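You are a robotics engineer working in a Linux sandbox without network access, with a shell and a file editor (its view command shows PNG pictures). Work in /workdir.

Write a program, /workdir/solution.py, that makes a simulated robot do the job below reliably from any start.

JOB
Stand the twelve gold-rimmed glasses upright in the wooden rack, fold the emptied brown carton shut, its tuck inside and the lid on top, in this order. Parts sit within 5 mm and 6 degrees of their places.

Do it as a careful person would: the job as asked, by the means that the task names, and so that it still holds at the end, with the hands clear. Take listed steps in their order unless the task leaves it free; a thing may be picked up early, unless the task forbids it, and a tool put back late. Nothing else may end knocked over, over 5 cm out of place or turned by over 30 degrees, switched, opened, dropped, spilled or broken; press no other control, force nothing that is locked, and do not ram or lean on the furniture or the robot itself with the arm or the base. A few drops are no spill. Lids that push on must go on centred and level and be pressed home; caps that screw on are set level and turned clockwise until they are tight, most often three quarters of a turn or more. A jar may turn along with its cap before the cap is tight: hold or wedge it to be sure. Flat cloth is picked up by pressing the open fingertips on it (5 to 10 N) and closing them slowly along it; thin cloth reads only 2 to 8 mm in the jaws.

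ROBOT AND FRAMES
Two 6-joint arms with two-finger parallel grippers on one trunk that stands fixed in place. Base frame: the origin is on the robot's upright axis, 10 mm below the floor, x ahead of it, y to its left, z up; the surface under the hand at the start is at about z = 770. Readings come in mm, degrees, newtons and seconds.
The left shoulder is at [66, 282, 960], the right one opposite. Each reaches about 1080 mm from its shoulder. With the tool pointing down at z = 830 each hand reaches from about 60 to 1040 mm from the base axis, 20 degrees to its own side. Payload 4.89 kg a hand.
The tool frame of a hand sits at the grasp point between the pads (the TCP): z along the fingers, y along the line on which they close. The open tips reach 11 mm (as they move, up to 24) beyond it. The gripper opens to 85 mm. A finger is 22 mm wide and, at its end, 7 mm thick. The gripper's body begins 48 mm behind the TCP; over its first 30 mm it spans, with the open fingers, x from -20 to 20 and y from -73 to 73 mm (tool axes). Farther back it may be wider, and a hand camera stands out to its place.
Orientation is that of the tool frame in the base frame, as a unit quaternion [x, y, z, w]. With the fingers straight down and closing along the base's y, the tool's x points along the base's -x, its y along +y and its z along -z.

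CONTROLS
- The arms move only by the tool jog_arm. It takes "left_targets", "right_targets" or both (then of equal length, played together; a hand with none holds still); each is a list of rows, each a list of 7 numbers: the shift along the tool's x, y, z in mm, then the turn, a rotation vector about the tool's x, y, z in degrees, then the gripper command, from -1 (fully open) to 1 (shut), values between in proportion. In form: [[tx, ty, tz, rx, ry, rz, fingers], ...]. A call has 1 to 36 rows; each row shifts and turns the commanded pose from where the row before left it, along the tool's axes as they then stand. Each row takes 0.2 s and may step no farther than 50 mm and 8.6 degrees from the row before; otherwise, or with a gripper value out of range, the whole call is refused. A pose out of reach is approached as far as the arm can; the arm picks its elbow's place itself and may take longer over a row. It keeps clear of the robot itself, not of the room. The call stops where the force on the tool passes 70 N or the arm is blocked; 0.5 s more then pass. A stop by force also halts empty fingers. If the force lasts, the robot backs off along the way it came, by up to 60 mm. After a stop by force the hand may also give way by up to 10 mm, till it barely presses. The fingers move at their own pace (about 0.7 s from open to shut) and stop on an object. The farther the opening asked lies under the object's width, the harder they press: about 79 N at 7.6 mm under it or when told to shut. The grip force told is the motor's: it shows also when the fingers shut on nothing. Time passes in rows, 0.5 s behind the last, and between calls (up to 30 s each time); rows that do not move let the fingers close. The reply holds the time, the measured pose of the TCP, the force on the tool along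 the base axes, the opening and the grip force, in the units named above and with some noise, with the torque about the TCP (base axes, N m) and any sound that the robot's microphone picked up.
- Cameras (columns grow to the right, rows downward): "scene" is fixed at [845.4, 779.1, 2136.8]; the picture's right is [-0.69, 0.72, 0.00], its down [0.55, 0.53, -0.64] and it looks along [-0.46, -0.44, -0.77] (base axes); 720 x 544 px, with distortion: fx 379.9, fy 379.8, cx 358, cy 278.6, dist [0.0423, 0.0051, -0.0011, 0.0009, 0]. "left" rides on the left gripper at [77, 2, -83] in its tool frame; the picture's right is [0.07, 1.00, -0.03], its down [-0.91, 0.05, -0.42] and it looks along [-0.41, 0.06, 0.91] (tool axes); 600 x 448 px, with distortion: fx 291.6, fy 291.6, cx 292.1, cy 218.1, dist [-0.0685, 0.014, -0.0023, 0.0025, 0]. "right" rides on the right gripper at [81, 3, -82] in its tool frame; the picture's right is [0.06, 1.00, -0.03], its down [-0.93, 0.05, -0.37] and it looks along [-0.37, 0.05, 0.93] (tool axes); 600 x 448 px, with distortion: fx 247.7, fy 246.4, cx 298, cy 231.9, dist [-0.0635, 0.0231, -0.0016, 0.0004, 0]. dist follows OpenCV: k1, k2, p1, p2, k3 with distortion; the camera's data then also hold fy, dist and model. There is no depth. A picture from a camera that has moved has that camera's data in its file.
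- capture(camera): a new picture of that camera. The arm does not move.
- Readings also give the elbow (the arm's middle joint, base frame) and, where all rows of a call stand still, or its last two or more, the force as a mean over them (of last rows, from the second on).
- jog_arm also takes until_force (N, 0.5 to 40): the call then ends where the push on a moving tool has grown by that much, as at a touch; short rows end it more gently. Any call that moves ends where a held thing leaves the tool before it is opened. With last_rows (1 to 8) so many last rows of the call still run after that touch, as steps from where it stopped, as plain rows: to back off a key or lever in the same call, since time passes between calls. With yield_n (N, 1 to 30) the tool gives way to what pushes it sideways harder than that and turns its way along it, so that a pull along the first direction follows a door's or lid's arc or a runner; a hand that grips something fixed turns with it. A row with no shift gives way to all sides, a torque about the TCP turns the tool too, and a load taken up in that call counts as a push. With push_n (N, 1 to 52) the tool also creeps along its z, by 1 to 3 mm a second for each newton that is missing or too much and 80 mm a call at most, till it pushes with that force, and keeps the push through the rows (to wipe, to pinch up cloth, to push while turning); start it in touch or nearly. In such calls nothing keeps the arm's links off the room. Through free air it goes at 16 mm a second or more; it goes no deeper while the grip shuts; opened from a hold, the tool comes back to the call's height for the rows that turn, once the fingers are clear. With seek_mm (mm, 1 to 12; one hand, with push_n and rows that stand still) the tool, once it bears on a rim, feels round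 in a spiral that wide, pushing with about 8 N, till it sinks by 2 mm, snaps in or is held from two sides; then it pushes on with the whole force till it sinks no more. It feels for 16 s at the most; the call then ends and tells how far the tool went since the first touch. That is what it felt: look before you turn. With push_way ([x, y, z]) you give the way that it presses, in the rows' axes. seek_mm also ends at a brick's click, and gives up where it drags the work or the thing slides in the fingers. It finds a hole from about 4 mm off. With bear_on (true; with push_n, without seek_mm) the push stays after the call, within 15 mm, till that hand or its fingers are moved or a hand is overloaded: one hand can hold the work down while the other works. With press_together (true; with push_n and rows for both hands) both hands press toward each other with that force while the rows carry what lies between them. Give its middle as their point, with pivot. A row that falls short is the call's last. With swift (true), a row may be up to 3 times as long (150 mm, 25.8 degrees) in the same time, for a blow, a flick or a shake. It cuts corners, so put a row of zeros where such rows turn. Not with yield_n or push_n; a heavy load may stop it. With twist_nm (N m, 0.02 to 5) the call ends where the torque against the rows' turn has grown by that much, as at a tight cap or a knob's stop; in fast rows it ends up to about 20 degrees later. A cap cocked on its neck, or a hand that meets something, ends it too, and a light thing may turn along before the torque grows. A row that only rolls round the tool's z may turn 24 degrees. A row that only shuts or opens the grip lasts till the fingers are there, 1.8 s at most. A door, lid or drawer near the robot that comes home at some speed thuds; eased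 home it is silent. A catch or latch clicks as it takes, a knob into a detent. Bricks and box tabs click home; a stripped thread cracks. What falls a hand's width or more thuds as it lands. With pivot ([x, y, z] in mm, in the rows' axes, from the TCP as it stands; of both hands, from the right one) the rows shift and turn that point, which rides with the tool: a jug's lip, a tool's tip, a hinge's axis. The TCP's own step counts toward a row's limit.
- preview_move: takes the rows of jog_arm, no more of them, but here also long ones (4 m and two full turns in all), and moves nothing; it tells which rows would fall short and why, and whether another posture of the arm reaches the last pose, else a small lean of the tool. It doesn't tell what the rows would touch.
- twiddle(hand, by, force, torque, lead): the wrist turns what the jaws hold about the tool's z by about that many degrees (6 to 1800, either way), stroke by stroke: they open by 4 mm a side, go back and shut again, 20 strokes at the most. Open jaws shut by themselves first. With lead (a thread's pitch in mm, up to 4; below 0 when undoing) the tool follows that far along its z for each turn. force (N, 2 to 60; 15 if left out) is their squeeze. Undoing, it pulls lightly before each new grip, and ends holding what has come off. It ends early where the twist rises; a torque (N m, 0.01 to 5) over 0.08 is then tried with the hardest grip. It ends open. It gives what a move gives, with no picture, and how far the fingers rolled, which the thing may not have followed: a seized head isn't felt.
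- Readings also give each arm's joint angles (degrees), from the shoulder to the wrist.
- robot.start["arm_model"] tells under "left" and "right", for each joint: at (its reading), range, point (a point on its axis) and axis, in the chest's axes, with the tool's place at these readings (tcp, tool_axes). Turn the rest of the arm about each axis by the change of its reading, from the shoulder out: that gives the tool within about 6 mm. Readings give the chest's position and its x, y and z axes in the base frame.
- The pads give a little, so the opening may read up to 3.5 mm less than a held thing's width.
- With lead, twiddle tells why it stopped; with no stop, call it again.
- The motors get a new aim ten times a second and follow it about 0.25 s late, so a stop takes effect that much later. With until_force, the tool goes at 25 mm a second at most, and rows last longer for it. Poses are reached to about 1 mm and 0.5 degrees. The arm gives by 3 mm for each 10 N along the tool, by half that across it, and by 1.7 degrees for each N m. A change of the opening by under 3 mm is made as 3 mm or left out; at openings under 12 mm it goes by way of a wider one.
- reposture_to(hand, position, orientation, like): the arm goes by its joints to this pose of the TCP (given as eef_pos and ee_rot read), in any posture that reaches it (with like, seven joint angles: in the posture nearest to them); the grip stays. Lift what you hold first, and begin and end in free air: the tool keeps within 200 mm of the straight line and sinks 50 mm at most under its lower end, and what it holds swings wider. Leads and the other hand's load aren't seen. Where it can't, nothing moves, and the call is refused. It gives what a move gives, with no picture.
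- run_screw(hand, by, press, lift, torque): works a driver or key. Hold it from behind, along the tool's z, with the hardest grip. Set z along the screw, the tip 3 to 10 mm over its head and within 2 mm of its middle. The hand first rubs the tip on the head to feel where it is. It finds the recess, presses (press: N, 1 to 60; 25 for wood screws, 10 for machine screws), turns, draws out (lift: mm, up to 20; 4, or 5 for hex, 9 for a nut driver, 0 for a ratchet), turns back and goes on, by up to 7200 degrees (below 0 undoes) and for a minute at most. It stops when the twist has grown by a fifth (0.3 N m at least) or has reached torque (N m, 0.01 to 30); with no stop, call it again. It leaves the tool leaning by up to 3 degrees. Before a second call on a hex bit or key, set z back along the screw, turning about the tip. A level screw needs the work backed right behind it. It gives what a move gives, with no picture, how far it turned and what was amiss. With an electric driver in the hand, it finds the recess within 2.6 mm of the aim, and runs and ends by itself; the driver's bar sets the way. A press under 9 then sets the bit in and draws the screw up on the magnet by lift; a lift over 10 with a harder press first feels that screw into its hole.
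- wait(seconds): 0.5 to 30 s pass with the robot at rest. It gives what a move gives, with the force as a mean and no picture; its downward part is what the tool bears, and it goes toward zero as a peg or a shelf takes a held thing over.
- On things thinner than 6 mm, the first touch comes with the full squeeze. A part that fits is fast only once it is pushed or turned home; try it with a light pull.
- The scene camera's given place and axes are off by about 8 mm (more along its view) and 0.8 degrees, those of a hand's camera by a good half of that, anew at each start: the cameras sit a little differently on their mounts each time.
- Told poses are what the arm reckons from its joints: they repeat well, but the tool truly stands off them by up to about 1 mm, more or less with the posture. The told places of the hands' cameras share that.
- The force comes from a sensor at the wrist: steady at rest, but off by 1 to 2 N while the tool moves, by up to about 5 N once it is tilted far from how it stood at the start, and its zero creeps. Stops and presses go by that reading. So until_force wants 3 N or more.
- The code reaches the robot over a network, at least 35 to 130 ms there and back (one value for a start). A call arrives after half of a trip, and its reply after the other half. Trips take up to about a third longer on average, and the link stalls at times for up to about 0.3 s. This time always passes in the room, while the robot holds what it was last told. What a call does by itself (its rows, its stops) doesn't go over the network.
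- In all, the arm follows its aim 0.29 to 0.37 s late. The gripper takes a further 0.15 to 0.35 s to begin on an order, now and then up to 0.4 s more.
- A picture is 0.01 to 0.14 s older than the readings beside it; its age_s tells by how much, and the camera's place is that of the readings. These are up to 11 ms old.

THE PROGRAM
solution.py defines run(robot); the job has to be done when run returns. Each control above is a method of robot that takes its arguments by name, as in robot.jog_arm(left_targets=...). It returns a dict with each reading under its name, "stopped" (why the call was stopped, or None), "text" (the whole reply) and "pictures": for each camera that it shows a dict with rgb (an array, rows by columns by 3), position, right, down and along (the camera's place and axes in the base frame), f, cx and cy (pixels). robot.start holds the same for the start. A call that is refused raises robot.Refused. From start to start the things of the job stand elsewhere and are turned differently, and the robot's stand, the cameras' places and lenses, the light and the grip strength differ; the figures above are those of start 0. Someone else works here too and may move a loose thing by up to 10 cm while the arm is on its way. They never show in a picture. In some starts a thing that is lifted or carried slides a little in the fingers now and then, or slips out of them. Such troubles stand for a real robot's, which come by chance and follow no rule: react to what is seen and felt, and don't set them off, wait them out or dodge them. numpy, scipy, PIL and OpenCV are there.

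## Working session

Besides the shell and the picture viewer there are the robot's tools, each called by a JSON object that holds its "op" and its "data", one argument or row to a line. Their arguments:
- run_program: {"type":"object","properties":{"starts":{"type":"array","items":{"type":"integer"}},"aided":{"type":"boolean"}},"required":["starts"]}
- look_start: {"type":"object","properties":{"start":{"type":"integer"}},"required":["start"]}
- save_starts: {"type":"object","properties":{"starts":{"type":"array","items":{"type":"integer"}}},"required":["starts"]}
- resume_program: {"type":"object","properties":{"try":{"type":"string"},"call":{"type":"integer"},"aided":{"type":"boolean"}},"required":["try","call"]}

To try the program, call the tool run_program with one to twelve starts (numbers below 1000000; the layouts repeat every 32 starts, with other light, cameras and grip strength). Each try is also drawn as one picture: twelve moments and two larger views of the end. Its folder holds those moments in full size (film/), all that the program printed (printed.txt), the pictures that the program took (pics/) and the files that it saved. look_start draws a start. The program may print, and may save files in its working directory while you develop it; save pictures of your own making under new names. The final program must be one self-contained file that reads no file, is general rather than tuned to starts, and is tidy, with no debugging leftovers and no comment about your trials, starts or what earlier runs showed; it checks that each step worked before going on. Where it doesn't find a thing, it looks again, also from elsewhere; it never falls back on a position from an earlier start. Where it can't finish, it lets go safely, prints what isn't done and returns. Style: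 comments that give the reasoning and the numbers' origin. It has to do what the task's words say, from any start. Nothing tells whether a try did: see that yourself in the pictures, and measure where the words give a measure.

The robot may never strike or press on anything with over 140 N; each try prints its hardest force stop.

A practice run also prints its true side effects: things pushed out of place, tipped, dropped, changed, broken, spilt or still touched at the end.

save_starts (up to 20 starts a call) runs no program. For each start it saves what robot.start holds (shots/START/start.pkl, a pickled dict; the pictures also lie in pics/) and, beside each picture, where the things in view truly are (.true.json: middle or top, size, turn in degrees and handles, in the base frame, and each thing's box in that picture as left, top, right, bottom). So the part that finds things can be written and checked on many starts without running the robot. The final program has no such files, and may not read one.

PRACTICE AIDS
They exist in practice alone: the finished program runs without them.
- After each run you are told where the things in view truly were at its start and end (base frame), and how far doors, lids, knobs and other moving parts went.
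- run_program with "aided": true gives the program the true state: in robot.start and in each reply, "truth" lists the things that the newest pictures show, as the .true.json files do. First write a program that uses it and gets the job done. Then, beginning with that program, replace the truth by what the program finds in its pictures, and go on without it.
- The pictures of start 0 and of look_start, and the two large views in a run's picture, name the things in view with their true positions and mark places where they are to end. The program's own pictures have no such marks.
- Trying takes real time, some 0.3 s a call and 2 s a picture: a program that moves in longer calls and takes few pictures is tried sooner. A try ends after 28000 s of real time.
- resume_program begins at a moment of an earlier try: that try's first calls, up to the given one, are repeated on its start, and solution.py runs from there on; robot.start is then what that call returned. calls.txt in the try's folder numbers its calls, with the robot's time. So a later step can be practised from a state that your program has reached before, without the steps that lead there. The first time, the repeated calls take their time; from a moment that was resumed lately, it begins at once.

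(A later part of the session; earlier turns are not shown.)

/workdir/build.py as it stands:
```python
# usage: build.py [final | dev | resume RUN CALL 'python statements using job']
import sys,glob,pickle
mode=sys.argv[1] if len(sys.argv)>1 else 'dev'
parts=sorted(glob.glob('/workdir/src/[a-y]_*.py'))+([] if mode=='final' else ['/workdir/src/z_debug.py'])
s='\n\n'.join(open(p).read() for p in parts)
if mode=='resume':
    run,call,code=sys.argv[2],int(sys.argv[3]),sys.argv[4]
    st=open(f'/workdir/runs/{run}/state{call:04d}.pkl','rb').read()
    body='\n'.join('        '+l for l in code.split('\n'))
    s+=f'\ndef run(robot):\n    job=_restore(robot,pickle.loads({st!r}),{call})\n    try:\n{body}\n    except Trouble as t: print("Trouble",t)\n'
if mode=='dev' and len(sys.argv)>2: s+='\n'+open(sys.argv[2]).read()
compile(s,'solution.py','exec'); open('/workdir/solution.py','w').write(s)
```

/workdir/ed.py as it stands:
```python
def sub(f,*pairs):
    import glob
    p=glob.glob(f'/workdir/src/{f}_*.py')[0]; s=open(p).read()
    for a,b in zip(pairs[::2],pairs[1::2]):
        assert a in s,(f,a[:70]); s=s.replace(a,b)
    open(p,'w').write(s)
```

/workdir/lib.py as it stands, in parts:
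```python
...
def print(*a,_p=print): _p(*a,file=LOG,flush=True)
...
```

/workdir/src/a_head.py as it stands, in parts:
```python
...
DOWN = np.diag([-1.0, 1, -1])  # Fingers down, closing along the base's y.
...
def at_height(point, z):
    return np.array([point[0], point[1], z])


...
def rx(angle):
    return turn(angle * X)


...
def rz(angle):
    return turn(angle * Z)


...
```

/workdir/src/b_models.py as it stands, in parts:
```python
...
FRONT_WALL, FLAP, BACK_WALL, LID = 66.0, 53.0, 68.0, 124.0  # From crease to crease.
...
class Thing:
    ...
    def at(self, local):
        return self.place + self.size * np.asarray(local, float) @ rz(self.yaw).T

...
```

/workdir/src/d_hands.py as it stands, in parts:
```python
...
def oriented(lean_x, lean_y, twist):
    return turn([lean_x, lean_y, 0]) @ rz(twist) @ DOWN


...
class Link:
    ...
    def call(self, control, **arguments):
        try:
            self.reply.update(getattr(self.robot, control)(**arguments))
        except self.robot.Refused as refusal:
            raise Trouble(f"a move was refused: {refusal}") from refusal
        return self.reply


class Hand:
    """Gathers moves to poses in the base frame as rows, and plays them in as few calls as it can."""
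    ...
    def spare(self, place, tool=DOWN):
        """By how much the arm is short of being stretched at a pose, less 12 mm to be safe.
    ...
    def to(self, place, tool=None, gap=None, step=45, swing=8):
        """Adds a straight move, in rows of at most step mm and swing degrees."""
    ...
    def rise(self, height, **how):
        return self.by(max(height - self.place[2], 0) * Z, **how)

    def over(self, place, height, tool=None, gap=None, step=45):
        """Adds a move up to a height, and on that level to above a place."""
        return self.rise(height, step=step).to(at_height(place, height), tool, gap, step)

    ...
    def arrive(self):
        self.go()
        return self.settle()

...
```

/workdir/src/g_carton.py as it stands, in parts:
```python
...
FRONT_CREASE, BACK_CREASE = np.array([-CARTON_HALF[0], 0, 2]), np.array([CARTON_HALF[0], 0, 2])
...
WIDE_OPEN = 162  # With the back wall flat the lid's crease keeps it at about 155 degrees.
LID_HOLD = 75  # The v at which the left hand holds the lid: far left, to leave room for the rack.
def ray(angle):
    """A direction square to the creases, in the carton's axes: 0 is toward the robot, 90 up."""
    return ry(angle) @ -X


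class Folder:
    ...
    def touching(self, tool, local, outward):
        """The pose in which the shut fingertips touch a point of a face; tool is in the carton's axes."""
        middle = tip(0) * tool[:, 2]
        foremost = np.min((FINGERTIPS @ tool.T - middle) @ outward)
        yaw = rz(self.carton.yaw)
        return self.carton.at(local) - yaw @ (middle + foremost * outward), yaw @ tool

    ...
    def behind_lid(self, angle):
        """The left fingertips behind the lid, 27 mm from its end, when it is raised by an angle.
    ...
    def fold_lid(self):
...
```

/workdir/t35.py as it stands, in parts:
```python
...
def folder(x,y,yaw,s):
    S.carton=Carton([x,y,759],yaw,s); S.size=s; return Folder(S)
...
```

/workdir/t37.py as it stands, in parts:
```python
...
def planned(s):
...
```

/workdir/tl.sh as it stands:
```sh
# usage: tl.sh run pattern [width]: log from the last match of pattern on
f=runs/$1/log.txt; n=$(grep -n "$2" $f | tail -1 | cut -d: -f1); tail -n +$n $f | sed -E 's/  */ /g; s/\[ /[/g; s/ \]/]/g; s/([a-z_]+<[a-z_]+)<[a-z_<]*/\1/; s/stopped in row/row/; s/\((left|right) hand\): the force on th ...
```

View /workdir/runs/088_start70/film.png

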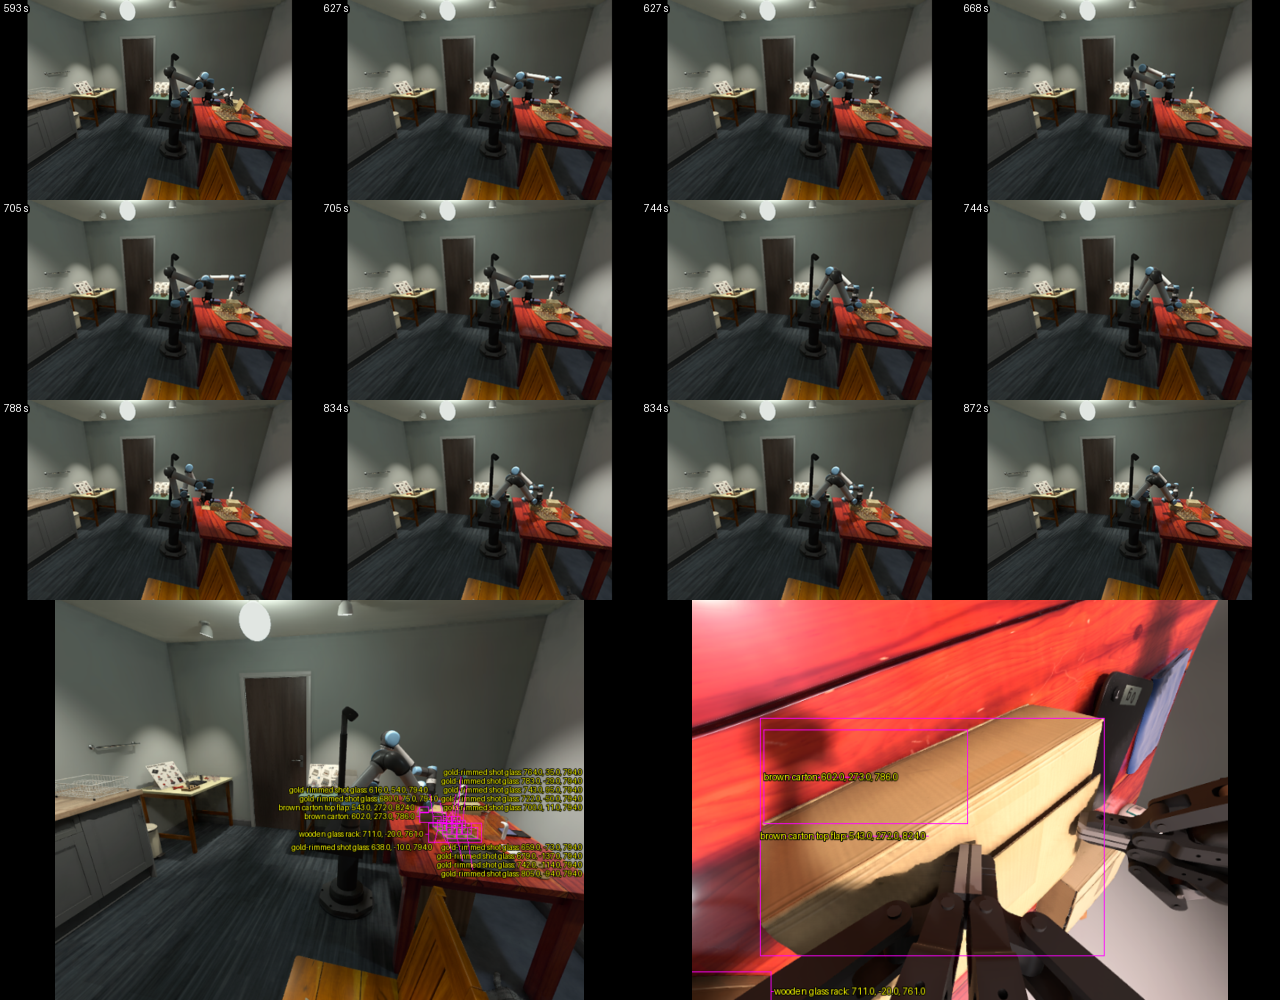

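```bash
cd /workdir && cat > /tmp/e.py <<'EOF'
from ed import sub
sub('g','''        wall = min(angle, 90)
        local = BACK_CREASE + BACK_WALL * ray(90 + wall) + LID * ray(angle) - 27 * ray(wall) + LID_HOLD * Y
        return self.touching(rx(np.interp(angle, (20, 70), (-25, 0))) @ rz(-90) @ DOWN, local, ray(wall + 90))
''','''        wall = min(angle, 90)
        scoop = np.interp(angle, (100, 140), (0, 25))  # Upright fingers would jam on the low lid's edge.
        local = BACK_CREASE + BACK_WALL * ray(90 + wall) + (LID - scoop / 6) * ray(angle) - 27 * ray(wall + scoop)
        tool = oriented(np.interp(angle, (20, 70), (-25, 0)), scoop, -90)
        return self.touching(tool, local + LID_HOLD * Y, ray(wall + scoop + 90))
''')
EOF
python3 t37.py | cut -c1-50 > /tmp/b0; PYTHONPATH=. python3 /tmp/e.py; python3 t37.py | cut -d'>' -f2 > /tmp/b1; paste /tmp/b0 /tmp/b1 | tail -32 | cut -c1-140; python3 - <<'EOF'
from t37 import *
j,C0,T=planned(0); C=j.scene.carton
for a in (170,165,162,155,150,140,120,100,90):
    p,t=j.folder.behind_lid(a); print(a,C.local(p+24*t[:,2]),t[:,2]*100)
print({k:(v['centre'],v['size']) for k,v in T.items() if 'size' in v and 'glass' not in k})
EOF
```

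```text
0 [796. 162.] -3 -> [636. 168.] 0 lid pt in old [1	 [526. 168.] 0 lid pt in old [ 0. 81.] wrist [120. -22. 994.]
1 [837. 232.] -17 -> [637. 212.] 0 lid pt in old [	 [527. 212.] 0 lid pt in old [-46.  44.] wrist [118.  22. 986.]
2 [827. 174.] -11 -> [627. 184.] 0 lid pt in old [	 [507. 184.] 0 lid pt in old [-42.  77.] wrist [ 89.  -8. 983.]
3 [779.  84.] -4 -> [599. 101.] 0 lid pt in old [1	 [489. 101.] 0 lid pt in old [-1. 91.] wrist [ 69. -91. 981.]
4 [791. 289.] 5 -> [612. 265.] 5 lid pt in old [11	 [533. 258.] 5 lid pt in old [28. 67.] wrist [135.  31. 992.]
5 [786. 157.] 1 -> [636. 135.] 1 lid pt in old [12	 [526. 133.] 1 lid pt in old [ 9. 55.] wrist [127. -63. 992.]
6 [771. 270.] -4 -> [611. 273.] 0 lid pt in old [1	 [521. 273.] 0 lid pt in old [34. 80.] wrist [103.  81. 979.]
7 [740. 215.] 0 -> [600. 188.] 0 lid pt in old [14	 [520. 188.] 0 lid pt in old [60. 49.] wrist [109.  -3. 983.]
8 [803. 190.] 6 -> [655. 160.] 6 lid pt in old [12	 [546. 149.] 6 lid pt in old [11. 61.] wrist [164. -82. 978.]
9 [674. 155.] 1 -> [534. 127.] 1 lid pt in old [13	 [524. 126.] 1 lid pt in old [122.  49.] wrist [125. -70. 984.]
10 [794. 287.] 12 -> [630. 243.] 12 lid pt in old 	 [561. 229.] 12 lid pt in old [42. 67.] wrist [197. -44. 985.]
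11 [829. 145.] -23 -> [619. 161.] 0 lid pt in old 	 [509. 161.] 0 lid pt in old [-62.  72.] wrist [ 93. -30. 996.]
12 [787. 226.] 0 -> [627. 224.] 0 lid pt in old [1	 [517. 224.] 0 lid pt in old [23. 73.] wrist [ 97.  32. 995.]
13 [706. 235.] 18 -> [574. 188.] 18 lid pt in old 	 [574. 188.] 18 lid pt in old [134.  71.] wrist [ 247. -118.  991.]
14 [831. 159.] -1 -> [621. 117.] 0 lid pt in old [	 [511. 117.] 0 lid pt in old [-46.  32.] wrist [105. -73. 986.]
15 [844. 133.] -18 -> [614. 158.] 0 lid pt in old 	 [524. 158.] 0 lid pt in old [-54.  86.] wrist [105. -33. 995.]
16 [760. 283.] 6 -> [610. 271.] 6 lid pt in old [1	 [551. 265.] 6 lid pt in old [64. 79.] wrist [167.  33. 982.]
17 [846. 144.] 9 -> [637. 124.] 9 lid pt in old [7	 [528. 107.] 9 lid pt in old [-33.  88.] wrist [ 149. -146.  987.]
18 [857. 170.] -9 -> [627. 159.] 0 lid pt in old [	 [537. 159.] 0 lid pt in old [-51.  57.] wrist [129. -31. 981.]
19 [850. 117.] -3 -> [630.  97.] 0 lid pt in old [	 [530.  97.] 0 lid pt in old [-68.  50.] wrist [134. -91. 976.]
20 [771.  73.] -14 -> [611. 104.] 0 lid pt in old 	 [501. 104.] 0 lid pt in old [-11. 105.] wrist [ 87. -87. 983.]
21 [766. 196.] 7 -> [627. 182.] 7 lid pt in old [1	 [537. 171.] 7 lid pt in old [52. 78.] wrist [151. -69. 983.]
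22 [800. 167.] 3 -> [650. 161.] 3 lid pt in old [1	 [540. 155.] 3 lid pt in old [ 7. 77.] wrist [150. -55. 977.]
23 [833. 211.] -6 -> [623. 203.] 0 lid pt in old [	 [513. 203.] 0 lid pt in old [-30.  65.] wrist [ 93.  11. 986.]
24 [824. 223.] -4 -> [634. 208.] 0 lid pt in old [	 [524. 208.] 0 lid pt in old [-21.  59.] wrist [112.  17. 989.]
25 [797. 239.] -6 -> [637. 239.] 0 lid pt in old [	 [527. 239.] 0 lid pt in old [ 9. 76.] wrist [111.  48. 980.]
26 [724. 256.] 3 -> [585. 238.] 3 lid pt in old [1	 [525. 235.] 3 lid pt in old [83. 65.] wrist [120.  23. 993.]
27 [784.  81.] -25 -> [614.  63.] 0 lid pt in old 	 [504.  63.] 0 lid pt in old [-34.  47.] wrist [ 101. -126.  977.]
28 [795. 153.] 8 -> [637. 125.] 8 lid pt in old [1	 [548. 112.] 8 lid pt in old [14. 69.] wrist [ 179. -130.  991.]
29 [828. 183.] -9 -> [618. 193.] 0 lid pt in old [	 [508. 193.] 0 lid pt in old [-38.  80.] wrist [ 89.   2. 986.]
30 [851. 261.] -11 -> [641. 253.] 0 lid pt in old 	 [551. 253.] 0 lid pt in old [-52.  58.] wrist [153.  65. 975.]
31 [701. 255.] -11 -> [561. 235.] 0 lid pt in old 	 [521. 235.] 0 lid pt in old [90. 75.] wrist [106.  44. 982.]
170 [268.  75.  -7.] [-42.   0. -91.]
165 [266.  75.   3.] [-42.   0. -91.]
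162 [264.  75.   9.] [-42.   0. -91.]
155 [259.  75.  23.] [-42.   0. -91.]
150 [254.  75.  32.] [-42.   0. -91.]
140 [242.  75.  49.] [-42.   0. -91.]
120 [218.  75.  79.] [-22.   0. -98.]
100 [185.  75.  97.] [   0.    0. -100.]
90 [163.  75.  99.] [   0.    0. -100.]
{'brown carton': ([796.0, 162.0, 802.0], [207.0, 164.0, 65.0])}
```

```bash
cd /workdir && cat > /tmp/e.py <<'EOF'
from ed import sub
sub('g','''        scoop = np.interp(angle, (100, 140), (0, 25))  # Upright fingers would jam on the low lid's edge.
        local = BACK_CREASE + BACK_WALL * ray(90 + wall) + (LID - scoop / 6) * ray(angle) - 27 * ray(wall + scoop)
        tool = oriented(np.interp(angle, (20, 70), (-25, 0)), scoop, -90)
        return self.touching(tool, local + LID_HOLD * Y, ray(wall + scoop + 90))
''','''        # A low lid's edge would jam under the fingers' sloping backs, so they meet it with their flat sides.
        tool = oriented(np.interp(angle, (20, 70), (-25, 0)), 0, np.interp(angle, (30, 80), (-90, -155)))
        below = np.interp(angle, (100, 120), (27, 20))
        local = BACK_CREASE + BACK_WALL * ray(90 + wall) + LID * ray(angle) - below * ray(wall) + LID_HOLD * Y
        return self.touching(tool, local, ray(wall + 90))
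''','WIDE_OPEN = 162 ','WIDE_OPEN = 167 ', '27 mm from its end, when','near its end, when')
EOF
PYTHONPATH=. python3 /tmp/e.py; tail -3 runs/088_start70/calls.txt | cut -c1-100; python3 build.py resume 088_start70 356 'go0=Hand.go
def go(s,**k):
    rows=s.rows
    if len(rows)<100: return go0(s,**k)
    for i in range(0,108,9): s.rows=rows[i:i+9]; go0(s); s.link.call("capture",camera="left")
Hand.go=go
job.folder.fold_lid()'
```

```text
361 862.5 s jog_arm
362 870.4 s jog_arm
363 872.3 s jog_arm
```

{"op": "resume_program", "data": {
  "try": "088_start70",
  "call": 356,
  "aided": true
}}

```text
start 70: the program ran to its end; ended at 881 s after 30 calls; force stops 0; side effects: dozen carton flap is still touched; picture: runs/089_start70/film.png
truly, at the start (base frame, mm): wooden glass rack middle [711.0, -20.0, 761.0], turned -72.0 degrees; gold-rimmed shot glass middle [834.0, 348.0, 787.0], turned -94.0 degrees; gold-rimmed shot glass middle [830.0, 293.0, 787.0], turned -95.0 degrees; gold-rimmed shot glass middle [825.0, 238.0, 787.0], turned -94.0 degrees; gold-rimmed shot glass middle [821.0, 183.0, 787.0], turned -95.0 degrees; gold-rimmed shot glass middle [778.0, 352.0, 787.0], turned -95.0 degrees; gold-rimmed shot glass middle [773.0, 297.0, 787.0], turned -94.0 degrees; gold-rimmed shot glass middle [769.0, 242.0, 787.0], turned -95.0 degrees; gold-rimmed shot glass middle [765.0, 187.0, 787.0], turned -94.0 degrees; gold-rimmed shot glass middle [721.0, 356.0, 787.0], turned -94.0 degrees; gold-rimmed shot glass middle [717.0, 302.0, 787.0], turned -95.0 degrees; gold-rimmed shot glass middle [712.0, 247.0, 787.0], turned -94.0 degrees; gold-rimmed shot glass middle [708.0, 192.0, 787.0], turned -95.0 degrees; brown carton middle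 [771.0, 270.0, 786.0], turned -94.0 degrees; kitchen scale tare button middle [534.0, 527.0, 770.0], slid to -0.0 (shut 0.0, open 2.0); kitchen scale middle [632.0, 558.0, 760.0], turned -105.0 degrees
truly, at the end (base frame, mm): wooden glass rack middle [711.0, -20.0, 761.0], turned -72.0 degrees; gold-rimmed shot glass middle [659.0, -73.0, 794.0], turned -96.0 degrees; gold-rimmed shot glass middle [679.0, -137.0, 794.0], turned -131.0 degrees; gold-rimmed shot glass middle [700.0, 11.0, 794.0], turned -95.0 degrees; gold-rimmed shot glass middle [742.0, -114.0, 794.0], turned 75.0 degrees; gold-rimmed shot glass middle [722.0, -50.0, 794.0], turned 69.0 degrees; gold-rimmed shot glass middle [743.0, 95.0, 794.0], turned -96.0 degrees; gold-rimmed shot glass middle [805.0, -94.0, 794.0], turned 69.0 degrees; gold-rimmed shot glass middle [638.0, -10.0, 794.0], turned -95.0 degrees; gold-rimmed shot glass middle [680.0, 75.0, 794.0], turned -95.0 degrees; gold-rimmed shot glass middle [783.0, -29.0, 794.0], turned 72.0 degrees; gold-rimmed shot glass middle [616.0, 54.0, 794.0], turned -94.0 degrees; gold-rimmed shot glass middle [764.0, 35.0, 794.0], turned 72.0 degrees; brown carton middle [607.0, 272.0, 786.0], turned -90.0 degrees; brown carton top flap middle [548.0, 272.0, 823.0], turned to -0.0 degrees (shut 0.0, open 100.0); brown carton slotted tuck middle [577.0, 272.0, 813.0], turned to 0.1 degrees (shut 0.0, open 80.0)
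truly, parts that move: kitchen scale tare button slides from 0 (shut) to 2 (open) mm: -0 at the start, -0 to -0 on the way, -0 at the end; brown carton back wall turns from 0 (shut) to 90 (open) degrees: 90 at the start, 90 to 90 on the way, 90 at the end; brown carton lid turns from 0 (shut) to 100 (open) degrees: 62.2 at the start, 62.2 to 67.5 on the way, 67.5 at the end; brown carton front wall turns from 0 (shut) to 90 (open) degrees: 90 at the start, -0 to 90 on the way, -0 at the end; brown carton slotted tuck turns from 0 (shut) to 80 (open) degrees: 40.2 at the start, -1.5 to 40.2 on the way, 0.1 at the end; brown carton top flap turns from 0 (shut) to 100 (open) degrees: 89.1 at the start, -0 to 91.2 on the way, -0 at the end; spare carton lid turns from 0 (shut) to 100 (open) degrees: -0 at the start, -0 to -0 on the way, -0 at the end
Trouble the lid does not lie flat
```

```bash
cd /workdir && ./tl.sh 089_start70 "== fold_lid" 170
```

```text
== fold_lid () after call 358
c359 l t839 arrive<fold_lid [635.4 271.8 989.] e [0.3 0.2 -6.4] F [-0.6 -0.3 0.2] gap 0.0 thud 
c360 l t842 feel<fold_lid [907.2 354.6 885.] e [-0.3 -0.2 -0.7] F [-0.2 0. 1.6] gap 0.0 
c361 l t847 feel<fold_lid [906.9 355.2 785.2] e [-0.6 0.4 -0.5] F [-0.3 -0.3 0.6] gap 0.0 
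c362 l t850 bear_down<press [897.8 354.9 812.5] e [306.8 -7.7 -43.7] F [0.3 -0.1 0.4] gap 0.0 
c363 CAP 1 left bear_down<press C[607,272,786]-90/0 tflap=-0.0 stuck=0.1 fwall=-0.0
c364 l t852 bear_down<press [881.2 354.9 839.8] e [290.2 -7.7 -16.4] F [-0.3 -0.6 0.] gap 0.0 
c365 CAP 2 left bear_down<press C[607,272,786]-90/0 tflap=-0.0 stuck=0.1 fwall=-0.0
c366 l t855 bear_down<press [857.6 355. 861.9] e [266.6 -7.6 5.7] F [-0.3 0. 0.1] gap 0.0 
c367 CAP 3 left bear_down<press C[607,272,786]-90/0 tflap=-0.0 stuck=0.1 fwall=-0.0
c368 l t858 bear_down<press [829.5 354.3 875.4] e [238.5 -8.3 19.2] F [-0.6 -0.2 0.] gap 0.0 
c369 CAP 4 left bear_down<press C[607,272,786]-90/0 tflap=-0.0 stuck=0.1 fwall=-0.0
c370 l t860 bear_down<press [798.7 353.7 879.7] e [207.7 -8.9 23.5] F [-0.7 0. 0.4] gap 0.0 
c371 CAP 5 left bear_down<press C[607,272,786]-90/0 tflap=-0.0 stuck=0.1 fwall=-0.0
c372 l t863 bear_down<press [768.9 354.1 887.9] e [177.9 -8.5 31.7] F [-0.1 -1. 0.7] gap 0.0 
c373 CAP 6 left bear_down<press C[607,272,786]-90/0 tflap=-0.0 stuck=0.1 fwall=-0.0
c374 l t866 bear_down<press [739. 354. 902.8] e [148. -8.6 46.6] F [-0.3 0.7 0.] gap 0.0 
c375 CAP 7 left bear_down<press C[607,272,786]-90/0 tflap=-0.0 stuck=0.1 fwall=-0.0
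c376 l t868 bear_down<press [706.1 356. 909.8] e [115.1 -6.6 53.6] F [0. -0.5 0.9] gap 0.0 
c377 CAP 8 left bear_down<press C[607,272,786]-90/0 tflap=-0.0 stuck=0.1 fwall=-0.0
c378 l t871 bear_down<press [671.2 358.5 905.7] e [80.2 -4.1 49.5] F [-0.2 -1.5 0.3] gap 0.0 
c379 CAP 9 left bear_down<press C[607,272,786]-90/0 tflap=-0.0 stuck=0.1 fwall=-0.0
c380 l t873 bear_down<press [640.9 361. 896.7] e [49.9 -1.6 40.5] F [-0.9 -1.8 0.8] gap 0.0 
c381 CAP 10 left bear_down<press C[607,272,786]-90/0 tflap=-0.0 stuck=0.1
c382 l t876 bear_down<press [613.7 362.5 880.1] e [22.7 -0.1 23.9] F [-1.4 -2.4 0.9] gap 0.0 
c383 CAP 11 left bear_down<press C[607,272,786]-90/0 tflap=-0.0 stuck=0.1 fwall=-0.0
c384 l t879 bear_down<press [591.2 362.8 857.] e [0.2 0.2 0.8] F [-1. -1.5 1.2] gap 0.0 
c385 CAP 12 left bear_down<press C[607,272,786]-90/0 tflap=-0.0 stuck=0.1 fwall=-0.0
c386 l t881 bear_down<press [591.1 362.8 835.2] e [0.1 0.2 -21.] F [-1.3 -2.3 1.4] gap 0.0 
 lowest 54.0
!! TROUBLE fold_lid Trouble('the lid does not lie flat')
```

```bash
cd /workdir && python3 dv.py .66 3 089_start70 1 2 4 5 7 12
```

```text
(no output)
```

View /workdir/v/a.png

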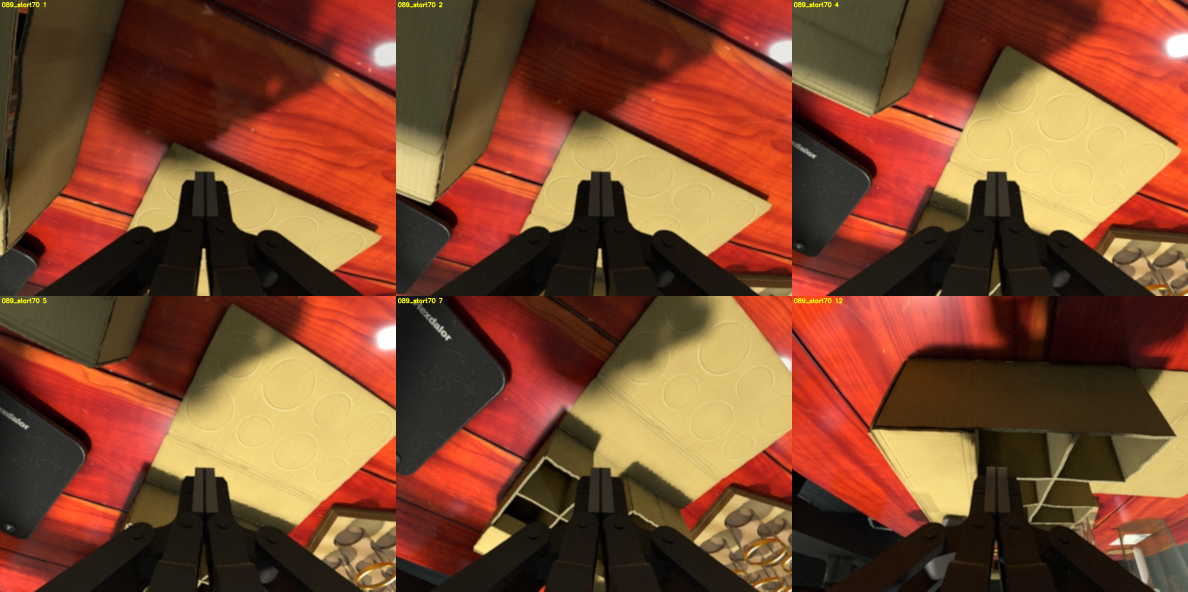

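```bash
cd /workdir && cat > /tmp/e.py <<'EOF'
from ed import sub
sub('g','''        below = np.interp(angle, (100, 120), (27, 20))
        local = BACK_CREASE + BACK_WALL * ray(90 + wall) + LID * ray(angle) - below * ray(wall) + LID_HOLD * Y
''','''        length, below = (np.interp(angle, (100, 130), ends) for ends in ((LID, LID - 2), (27, 14)))
        local = BACK_CREASE + BACK_WALL * ray(90 + wall) + length * ray(angle) - below * ray(wall) + LID_HOLD * Y
''','WIDE_OPEN = 167  # With the back wall flat the lid\'s crease keeps it at about 155 degrees.','WIDE_OPEN = 173  # At this angle of the lid the fingertips behind it are 3 mm over the table.',
'''        place, tool = self.behind_lid(WIDE_OPEN)
''','''        place, tool = self.behind_lid(WIDE_OPEN)
        place = place + 10 * rz(carton.yaw) @ X
''')
EOF
PYTHONPATH=. python3 /tmp/e.py; cat > /tmp/lid.txt <<'EOF'
go0=Hand.go
def go(s,**k):
    rows=s.rows
    if len(rows)<100: return go0(s,**k)
    for i in range(0,108,9): s.rows=rows[i:i+9]; go0(s); s.link.call("capture",camera="left")
Hand.go=go
job.folder.fold_lid()
EOF
python3 build.py resume 088_start70 356 "$(cat /tmp/lid.txt)"
```

```text
(no output)
```

{"op": "resume_program", "data": {
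  "try": "088_start70",
  "call": 356,
  "aided": true
}}

```text
start 70: the program ran to its end; ended at 884 s after 32 calls; force stops 0; side effects: dozen carton lid is still touched; picture: runs/090_start70/film.png
truly, at the start (base frame, mm): wooden glass rack middle [711.0, -20.0, 761.0], turned -72.0 degrees; gold-rimmed shot glass middle [834.0, 348.0, 787.0], turned -94.0 degrees; gold-rimmed shot glass middle [830.0, 293.0, 787.0], turned -95.0 degrees; gold-rimmed shot glass middle [825.0, 238.0, 787.0], turned -94.0 degrees; gold-rimmed shot glass middle [821.0, 183.0, 787.0], turned -95.0 degrees; gold-rimmed shot glass middle [778.0, 352.0, 787.0], turned -95.0 degrees; gold-rimmed shot glass middle [773.0, 297.0, 787.0], turned -94.0 degrees; gold-rimmed shot glass middle [769.0, 242.0, 787.0], turned -95.0 degrees; gold-rimmed shot glass middle [765.0, 187.0, 787.0], turned -94.0 degrees; gold-rimmed shot glass middle [721.0, 356.0, 787.0], turned -94.0 degrees; gold-rimmed shot glass middle [717.0, 302.0, 787.0], turned -95.0 degrees; gold-rimmed shot glass middle [712.0, 247.0, 787.0], turned -94.0 degrees; gold-rimmed shot glass middle [708.0, 192.0, 787.0], turned -95.0 degrees; brown carton middle [771.0, 270.0, 786.0], turned -94.0 degrees; kitchen scale tare button middle [534.0, 527.0, 770.0], slid to -0.0 (shut 0.0, open 2.0); kitchen scale middle [632.0, 558.0, 760.0], turned -105.0 degrees
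truly, at the end (base frame, mm): wooden glass rack middle [711.0, -20.0, 761.0], turned -72.0 degrees; gold-rimmed shot glass middle [659.0, -73.0, 794.0], turned -96.0 degrees; gold-rimmed shot glass middle [679.0, -137.0, 794.0], turned -131.0 degrees; gold-rimmed shot glass middle [700.0, 11.0, 794.0], turned -95.0 degrees; gold-rimmed shot glass middle [742.0, -114.0, 794.0], turned 75.0 degrees; gold-rimmed shot glass middle [722.0, -50.0, 794.0], turned 69.0 degrees; gold-rimmed shot glass middle [743.0, 95.0, 794.0], turned -96.0 degrees; gold-rimmed shot glass middle [805.0, -94.0, 794.0], turned 69.0 degrees; gold-rimmed shot glass middle [638.0, -10.0, 794.0], turned -95.0 degrees; gold-rimmed shot glass middle [680.0, 75.0, 794.0], turned -95.0 degrees; gold-rimmed shot glass middle [783.0, -29.0, 794.0], turned 72.0 degrees; gold-rimmed shot glass middle [616.0, 54.0, 794.0], turned -94.0 degrees; gold-rimmed shot glass middle [764.0, 35.0, 794.0], turned 72.0 degrees; brown carton middle [607.0, 272.0, 786.0], turned -90.0 degrees; brown carton slotted tuck middle [576.0, 272.0, 813.0], turned to 0.1 degrees (shut 0.0, open 80.0); brown carton lid middle [627.0, 272.0, 826.0], turned to -0.0 degrees (shut 0.0, open 100.0)
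truly, parts that move: kitchen scale tare button slides from 0 (shut) to 2 (open) mm: -0 at the start, -0 to -0 on the way, -0 at the end; brown carton top flap turns from 0 (shut) to 100 (open) degrees: -0 at the start, -0 to -0 on the way, -0 at the end; brown carton slotted tuck turns from 0 (shut) to 80 (open) degrees: 0.1 at the start, 0.1 to 0.1 on the way, 0.1 at the end; brown carton lid turns from 0 (shut) to 100 (open) degrees: -0 at the start, -0 to -0 on the way, -0 at the end
```

```bash
cd /workdir && ./tl.sh 090_start70 "== fold_lid" 170 | grep -v CAP | sed -E 's/ e \[[^]]*\]//'; python3 build.py resume 084_start66 309 "$(cat /tmp/lid.txt)"
```

```text
== fold_lid () after call 358
c359 l t839 arrive<fold_lid [635.4 271.8 988.9] F [-0.6 -0.3 0.2] gap 0.0 thud 
c360 l t842 feel<fold_lid [917.2 355.2 878.5] F [-0.5 0.2 1.5] gap 0.0 
c361 l t847 feel<fold_lid [917.2 355.5 778.] F [-0.8 -0.6 0.6] gap 0.0 
c362 l t850 bear_down<press [901.8 355.6 808.1] F [2.8 0.2 0.9] gap 0.0 
c364 l t852 bear_down<press [886.2 355.5 835.6] F [0.3 -0.8 0.2] gap 0.0 
c366 l t855 bear_down<press [864.4 354.7 861.1] F [0.1 -0.3 -0.1] gap 0.0 
c368 l t858 bear_down<press [837.8 354.9 874.] F [0.2 -0.6 -0.3] gap 0.0 
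c370 l t860 bear_down<press [806.9 354.2 878.6] F [-0.9 -0.5 0.2] gap 0.0 
c372 l t863 bear_down<press [775.1 353.9 883.8] F [-0.4 -0.2 0.3] gap 0.0 
c374 l t866 bear_down<press [745.4 353.9 901.] F [-0.1 0.2 0.4] gap 0.0 
c376 l t868 bear_down<press [710.8 355.5 909.4] F [0.5 -0.5 1.] gap 0.0 thud 
c378 l t871 bear_down<press [675. 358.4 906.6] F [-0.7 -1. 1.2] gap 0.0 
c380 l t874 bear_down<press [644.1 360.8 897.1] F [-0.7 -1.6 0.5] gap 0.0 
c382 l t876 bear_down<press [614.9 362.7 880.7] F [-1.3 -1.9 1.5] gap 0.0 
c384 l t879 bear_down<press [591.1 362.8 856.3] F [-1. -2.3 0.8] gap 0.0 
c386 l t881 bear_down<press [590.7 362.8 853.] F [-3.9 -2.9 15.9] gap 0.0 thud 
 lowest 70.6
c387 r t884 look_at<fold_lid [633.1 179.8 1013.6] F [-0.4 0.7 0.4] gap 0.0 
 fit shut carton[605.9 272.5 750.9] 0.1 1.072 q0.61 seen1.00
```

{"op": "resume_program", "data": {
  "try": "084_start66",
  "call": 309,
  "aided": true
}}

```text
start 66: the program ran to its end; ended at 687 s after 4 calls; force stops 0; side effects: dozen carton flap is still touched; picture: runs/091_start66/film.png
truly, at the start (base frame, mm): wooden glass rack middle [736.0, -100.0, 765.0], turned -101.0 degrees; gold-rimmed shot glass middle [898.0, 244.0, 791.0], turned -101.0 degrees; gold-rimmed shot glass middle [888.0, 190.0, 791.0], turned -101.0 degrees; gold-rimmed shot glass middle [877.0, 136.0, 791.0], turned -101.0 degrees; gold-rimmed shot glass middle [867.0, 83.0, 791.0], turned -101.0 degrees; gold-rimmed shot glass middle [843.0, 255.0, 791.0], turned -101.0 degrees; gold-rimmed shot glass middle [833.0, 201.0, 791.0], turned -101.0 degrees; gold-rimmed shot glass middle [822.0, 147.0, 791.0], turned -101.0 degrees; gold-rimmed shot glass middle [812.0, 93.0, 791.0], turned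 -101.0 degrees; gold-rimmed shot glass middle [788.0, 265.0, 791.0], turned -101.0 degrees; gold-rimmed shot glass middle [777.0, 212.0, 791.0], turned -101.0 degrees; gold-rimmed shot glass middle [767.0, 158.0, 791.0], turned -101.0 degrees; gold-rimmed shot glass middle [756.0, 104.0, 791.0], turned -101.0 degrees; brown carton middle [827.0, 174.0, 790.0], turned -101.0 degrees; kitchen scale tare button middle [639.0, 383.0, 774.0], slid to -0.0 (shut 0.0, open 2.0); brown carton slotted tuck middle [626.0, 213.0, 768.0], turned to 40.0 degrees (shut 0.0, open 80.0)
truly, at the end (base frame, mm): wooden glass rack middle [736.0, -100.0, 765.0], turned -101.0 degrees; gold-rimmed shot glass middle [654.0, -184.0, 798.0], turned -101.0 degrees; gold-rimmed shot glass middle [716.0, -198.0, 798.0], turned 41.0 degrees; gold-rimmed shot glass middle [743.0, -68.0, 798.0], turned -100.0 degrees; gold-rimmed shot glass middle [731.0, -132.0, 798.0], turned 40.0 degrees; gold-rimmed shot glass middle [782.0, -210.0, 798.0], turned 40.0 degrees; gold-rimmed shot glass middle [756.0, -2.0, 798.0], turned -100.0 degrees; gold-rimmed shot glass middle [795.0, -145.0, 798.0], turned 39.0 degrees; gold-rimmed shot glass middle [666.0, -119.0, 798.0], turned -100.0 degrees; gold-rimmed shot glass middle [679.0, -55.0, 798.0], turned -100.0 degrees; gold-rimmed shot glass middle [808.0, -80.0, 798.0], turned 39.0 degrees; gold-rimmed shot glass middle [693.0, 11.0, 798.0], turned -99.0 degrees; gold-rimmed shot glass middle [822.0, -16.0, 798.0], turned 43.0 degrees; brown carton middle [629.0, 182.0, 790.0], turned -90.0 degrees; brown carton top flap middle [571.0, 182.0, 827.0], turned to -0.0 degrees (shut 0.0, open 100.0); brown carton slotted tuck middle [600.0, 182.0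, 817.0], turned to -7.8 degrees (shut 0.0, open 80.0)
truly, parts that move: kitchen scale tare button slides from 0 (shut) to 2 (open) mm: -0 at the start, -0 to -0 on the way, -0 at the end; brown carton slotted tuck turns from 0 (shut) to 80 (open) degrees: 40 at the start, -7.9 to 40.2 on the way, -7.8 at the end; brown carton front wall turns from 0 (shut) to 90 (open) degrees: 90 at the start, 90 to 90 on the way, 90 at the end; brown carton top flap turns from 0 (shut) to 100 (open) degrees: 90.5 at the start, -0 to 90.5 on the way, -0 at the end
Trouble a pose was out of reach
```

```bash
cd /workdir && ./tl.sh 091_start66 "== fold_lid" 170 | sed -E 's/ e \[[^]]*\]//; s/bear_down<press//'; python3 dv.py .5 4 091_start66 1 2 3 4 5 6 8 10
```

```text
== fold_lid () after call 311
c312 l t684 arrive<fold_lid [656.6 181. 991.9] F [-0.2 -0.1 -0.6] gap 0.0 thud 
c313 l t687 feel<fold_lid [924.6 259.5 998.1] F [0.4 0.1 -0.2] gap 0.0 REACH
!! TROUBLE fold_lid OutOfReach('a pose was out of reach')Traceback (most recent call last):
  File "/workdir/dv.py", line 30, in <module>
    if a.isdigit(): ims.append(draw(cap(run,int(a))))
                                    ~~~^^^^^^^^^^^^
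  File "/workdir/dv.py", line 5, in cap
    f=glob.glob(f'/workdir/runs/{run}/cap{n:03d}_*.pkl')[0]; d=pickle.load(open(f,'rb')); h=f.split('_')[-1][:-4]; l=d['last']
      ~~~~~~~~~~~~~~~~~~~~~~~~~~~~~~~~~~~~~~~~~~~~~~~~~~^^^
IndexError: list index out of range
```

View /workdir/v/a.png

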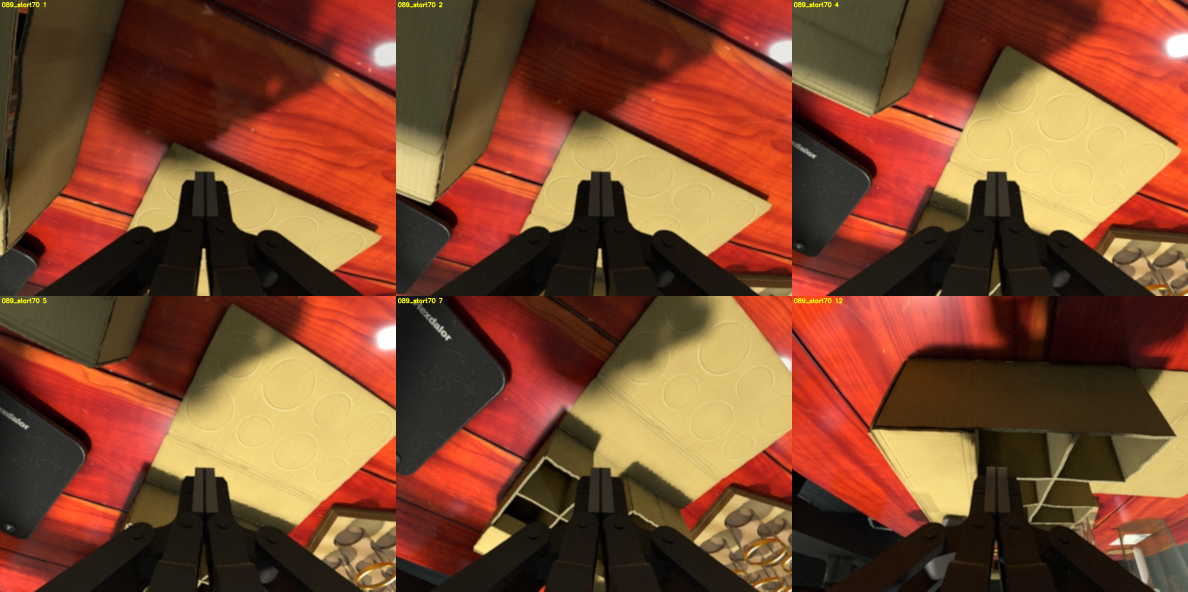

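```bash
cd /workdir && ls -d runs/09* && sed -n '/def behind_lid/,/self.press(left, LID_TOP/p' src/g_carton.py && cat > t46.py <<'EOF'
from t37 import *
for s in range(32):
    j,C0,T=planned(s); C=j.scene.carton; p,t=j.folder.behind_lid(WIDE_OPEN); p=p+10*rz(C.yaw)@X; clear=C.at(200*Z)[2]+30
    print(s,C.place[:2],'spare low %.0f +100 %.0f high %.0f high-40 %.0f'%(j.left.spare(p,t),j.left.spare(p+100*Z,t),j.left.spare(at_height(p,clear),t),j.left.spare(at_height(p-40*rz(C.yaw)@X,clear),t)), 'old u %.0f'%C0.local(p)[0])
EOF
python3 t46.py
```

```text
runs/090_start70
runs/091_start66
    def behind_lid(self, angle):
        """The left fingertips behind the lid, near its end, when it is raised by an angle.

        The open back stands anywhere from half up to flat. This path starts behind the flat one,
        stands the lid up, and then folds the wall with it, so it gathers the back wherever it is.
        """
        wall = min(angle, 90)
        # A low lid's edge would jam under the fingers' sloping backs, so they meet it with their flat sides.
        tool = oriented(np.interp(angle, (20, 70), (-25, 0)), 0, np.interp(angle, (30, 80), (-90, -155)))
        length, below = (np.interp(angle, (100, 130), ends) for ends in ((LID, LID - 2), (27, 14)))
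        local = BACK_CREASE + BACK_WALL * ray(90 + wall) + length * ray(angle) - below * ray(wall) + LID_HOLD * Y
        return self.touching(tool, local, ray(wall + 90))

    def fold_lid(self):
        left, carton = self.left, self.carton
        clear = carton.at(200 * Z)[2] + 30
        place, tool = self.behind_lid(WIDE_OPEN)
        place = place + 10 * rz(carton.yaw) @ X
        left.rise(clear).arrive().over(place, clear, tool).to(place + 100 * Z, step=25)
        if left.feel(-100 * Z, force=6, step=5):
            raise Trouble("something is in the way behind the lid")
        for angle in np.linspace(WIDE_OPEN, 2, 108):
            left.to(*self.behind_lid(angle))
        self.press(left, LID_TOP, "lid")
0 [636. 168.] spare low 22 +100 5 high -26 high-40 11 old u 129
1 [637. 212.] spare low 26 +100 9 high -22 high-40 16 old u 76
2 [617. 184.] spare low 29 +100 13 high -21 high-40 16 old u 77
3 [599. 101.] spare low 25 +100 9 high -25 high-40 11 old u 119
4 [612. 265.] spare low 55 +100 37 high 2 high-40 39 old u 122
5 [636. 135.] spare low 23 +100 6 high -23 high-40 13 old u 140
6 [611. 273.] spare low 46 +100 30 high -5 high-40 33 old u 137
7 [600. 188.] spare low 56 +100 39 high 7 high-40 44 old u 156
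8 [655. 160.] spare low 22 +100 6 high -21 high-40 15 old u 141
9 [534. 127.] spare low 120 +100 101 high 70 high-40 105 old u 151
10 [630. 243.] spare low 61 +100 43 high 10 high-40 46 old u 128
11 [619. 161.] spare low 23 +100 5 high -29 high-40 7 old u 51
12 [627. 224.] spare low 21 +100 4 high -32 high-40 5 old u 143
13 [574. 188.] spare low 138 +100 118 high 83 high-40 117 old u 153
14 [621. 117.] spare low 27 +100 10 high -20 high-40 16 old u 83
15 [614. 158.] spare low 24 +100 6 high -30 high-40 7 old u 43
16 [610. 271.] spare low 77 +100 59 high 28 high-40 65 old u 143
17 [637. 124.] spare low 28 +100 12 high -21 high-40 14 old u 91
18 [627. 159.] spare low 28 +100 12 high -18 high-40 19 old u 55
19 [630.  97.] spare low 28 +100 12 high -13 high-40 24 old u 57
20 [611. 104.] spare low 23 +100 7 high -25 high-40 11 old u 109
21 [627. 182.] spare low 44 +100 28 high -5 high-40 32 old u 157
22 [650. 161.] spare low 24 +100 8 high -19 high-40 18 old u 139
23 [623. 203.] spare low 22 +100 6 high -29 high-40 8 old u 90
24 [634. 208.] spare low 24 +100 7 high -25 high-40 12 old u 104
25 [637. 239.] spare low 20 +100 5 high -28 high-40 10 old u 132
26 [585. 238.] spare low 78 +100 60 high 23 high-40 60 old u 159
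27 [614.  63.] spare low 23 +100 7 high -20 high-40 16 old u 85
28 [637. 125.] spare low 44 +100 25 high -3 high-40 33 old u 127
29 [618. 193.] spare low 27 +100 11 high -24 high-40 13 old u 82
30 [641. 253.] spare low 46 +100 29 high 3 high-40 41 old u 59
31 [561. 235.] spare low 97 +100 79 high 43 high-40 80 old u 145
```

```bash
cd /workdir && cat > /tmp/e.py <<'EOF'
from ed import sub
sub('g','''        place = place + 10 * rz(carton.yaw) @ X
        left.rise(clear).arrive().over(place, clear, tool).to(place + 100 * Z, step=25)
''','''        back = rz(carton.yaw) @ X
        left.rise(clear).arrive().over(place - 40 * back, clear, tool).to(place + 10 * back + 100 * Z, step=25)
''')
EOF
PYTHONPATH=. python3 /tmp/e.py; cat > /tmp/lid.txt <<'EOF'
go0=Hand.go
def go(s,**k):
    rows=s.rows
    if len(rows)<100: return go0(s,**k)
    for i in range(0,108,9): s.rows=rows[i:i+9]; go0(s); s.link.call("capture",camera="left")
Hand.go=go
job.folder.fold_lid()
EOF
python3 build.py resume 084_start66 309 "$(cat /tmp/lid.txt)"
```

```text
(no output)
```

{"op": "resume_program", "data": {
  "try": "084_start66",
  "call": 309,
  "aided": true
}}

```text
start 66: the program ran to its end; ended at 728 s after 32 calls; force stops 0; side effects: dozen carton lid is still touched; picture: runs/092_start66/film.png
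truly, at the start (base frame, mm): wooden glass rack middle [736.0, -100.0, 765.0], turned -101.0 degrees; gold-rimmed shot glass middle [898.0, 244.0, 791.0], turned -101.0 degrees; gold-rimmed shot glass middle [888.0, 190.0, 791.0], turned -101.0 degrees; gold-rimmed shot glass middle [877.0, 136.0, 791.0], turned -101.0 degrees; gold-rimmed shot glass middle [867.0, 83.0, 791.0], turned -101.0 degrees; gold-rimmed shot glass middle [843.0, 255.0, 791.0], turned -101.0 degrees; gold-rimmed shot glass middle [833.0, 201.0, 791.0], turned -101.0 degrees; gold-rimmed shot glass middle [822.0, 147.0, 791.0], turned -101.0 degrees; gold-rimmed shot glass middle [812.0, 93.0, 791.0], turned -101.0 degrees; gold-rimmed shot glass middle [788.0, 265.0, 791.0], turned -101.0 degrees; gold-rimmed shot glass middle [777.0, 212.0, 791.0], turned -101.0 degrees; gold-rimmed shot glass middle [767.0, 158.0, 791.0], turned -101.0 degrees; gold-rimmed shot glass middle [756.0, 104.0, 791.0], turned -101.0 degrees; brown carton middle [827.0, 174.0, 790.0], turned -101.0 degrees; kitchen scale tare button middle [639.0, 383.0, 774.0], slid to -0.0 (shut 0.0, open 2.0); brown carton slotted tuck middle [626.0, 213.0, 768.0], turned to 40.0 degrees (shut 0.0, open 80.0)
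truly, at the end (base frame, mm): wooden glass rack middle [736.0, -100.0, 765.0], turned -101.0 degrees; gold-rimmed shot glass middle [654.0, -184.0, 798.0], turned -101.0 degrees; gold-rimmed shot glass middle [716.0, -198.0, 798.0], turned 41.0 degrees; gold-rimmed shot glass middle [743.0, -68.0, 798.0], turned -100.0 degrees; gold-rimmed shot glass middle [731.0, -132.0, 798.0], turned 40.0 degrees; gold-rimmed shot glass middle [782.0, -210.0, 798.0], turned 40.0 degrees; gold-rimmed shot glass middle [756.0, -2.0, 798.0], turned -100.0 degrees; gold-rimmed shot glass middle [795.0, -145.0, 798.0], turned 39.0 degrees; gold-rimmed shot glass middle [666.0, -119.0, 798.0], turned -100.0 degrees; gold-rimmed shot glass middle [679.0, -55.0, 798.0], turned -100.0 degrees; gold-rimmed shot glass middle [808.0, -80.0, 798.0], turned 39.0 degrees; gold-rimmed shot glass middle [693.0, 11.0, 798.0], turned -99.0 degrees; gold-rimmed shot glass middle [822.0, -16.0, 798.0], turned 43.0 degrees; brown carton middle [631.0, 182.0, 790.0], turned -90.0 degrees; brown carton slotted tuck middle [601.0, 182.0, 817.0], turned to -7.8 degrees (shut 0.0, open 80.0); brown carton lid middle [651.0, 182.0, 830.0], turned to -0.0 degrees (shut 0.0, open 100.0)
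truly, parts that move: kitchen scale tare button slides from 0 (shut) to 2 (open) mm: -0 at the start, -0 to -0 on the way, -0 at the end; brown carton slotted tuck turns from 0 (shut) to 80 (open) degrees: 40 at the start, -7.8 to 40 on the way, -7.8 at the end; brown carton top flap turns from 0 (shut) to 100 (open) degrees: -0 at the start, -0 to -0 on the way, -0 at the end; brown carton lid turns from 0 (shut) to 100 (open) degrees: -0 at the start, -0 to -0 on the way, -0 at the end
```

```bash
cd /workdir && ./tl.sh 092_start66 "== fold_lid" 170 | grep -v CAP | sed -E 's/ e \[[^]]*\]//; s/bear_down<press//'; python3 dv.py .5 4 092_start66 1 2 3 4 5 6 8 10
```

```text
== fold_lid () after call 311
c312 l t684 arrive<fold_lid [657.1 180.9 991.8] F [0.3 -0.1 -0.3] gap 0.0 thud 
c313 l t688 feel<fold_lid [940.4 264.5 883.1] F [0.4 0.2 0.] gap 0.0 
c314 l t693 feel<fold_lid [940.1 264.6 783.7] F [0.4 0.3 0.1] gap 0.0 
c315 l t695  [924. 264.7 811.5] F [0.5 0.7 -0.3] gap 0.0 
c317 l t698  [909. 264.6 841.] F [0.4 0.6 -0.2] gap 0.0 
c319 l t701  [887.5 264.2 864.9] F [0.2 0.4 0.] gap 0.0 
c321 l t703  [861.1 263.8 878.1] F [0.4 0.4 -0.1] gap 0.0 
c323 l t706  [830.3 263.9 883.3] F [0.2 0.6 -0.4] gap 0.0 
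c325 l t708  [798.1 263.1 888.] F [0.4 0.4 -0.2] gap 0.0 
c327 l t711  [768.6 262.9 904.3] F [0.6 0.5 -0.1] gap 0.0 thud 
c329 l t713  [735.1 264.8 912.5] F [1.2 0.4 0.3] gap 0.0 
c331 l t716  [699.2 268. 910.3] F [1.1 -0.1 0.6] gap 0.0 
c333 l t718  [668.2 270.8 900.5] F [2. -0.7 0.4] gap 0.0 
c335 l t721  [639.3 272.3 883.8] F [1.7 0. 0.1] gap 0.0 
c337 l t723  [616.6 272.4 860.3] F [2.9 -0.3 1.6] gap 0.0 
c339 l t725  [614.8 272.5 857.6] F [-4.4 -0.6 13.] gap 0.0 
 lowest 71.3
c340 r t728 look_at<fold_lid [647.5 83.5 1014.2] F [0.7 0.2 -0.5] gap 0.0 
 fit shut carton[632.2 182.4 755.4] 0.1 1.063 q0.62 seen1.00
```

```bash
cd /workdir && python3 build.py resume 084_start83 250 'job.recover()
while job.glasses.loose: job.glasses.rack_loose()'
```

```text
(no output)
```

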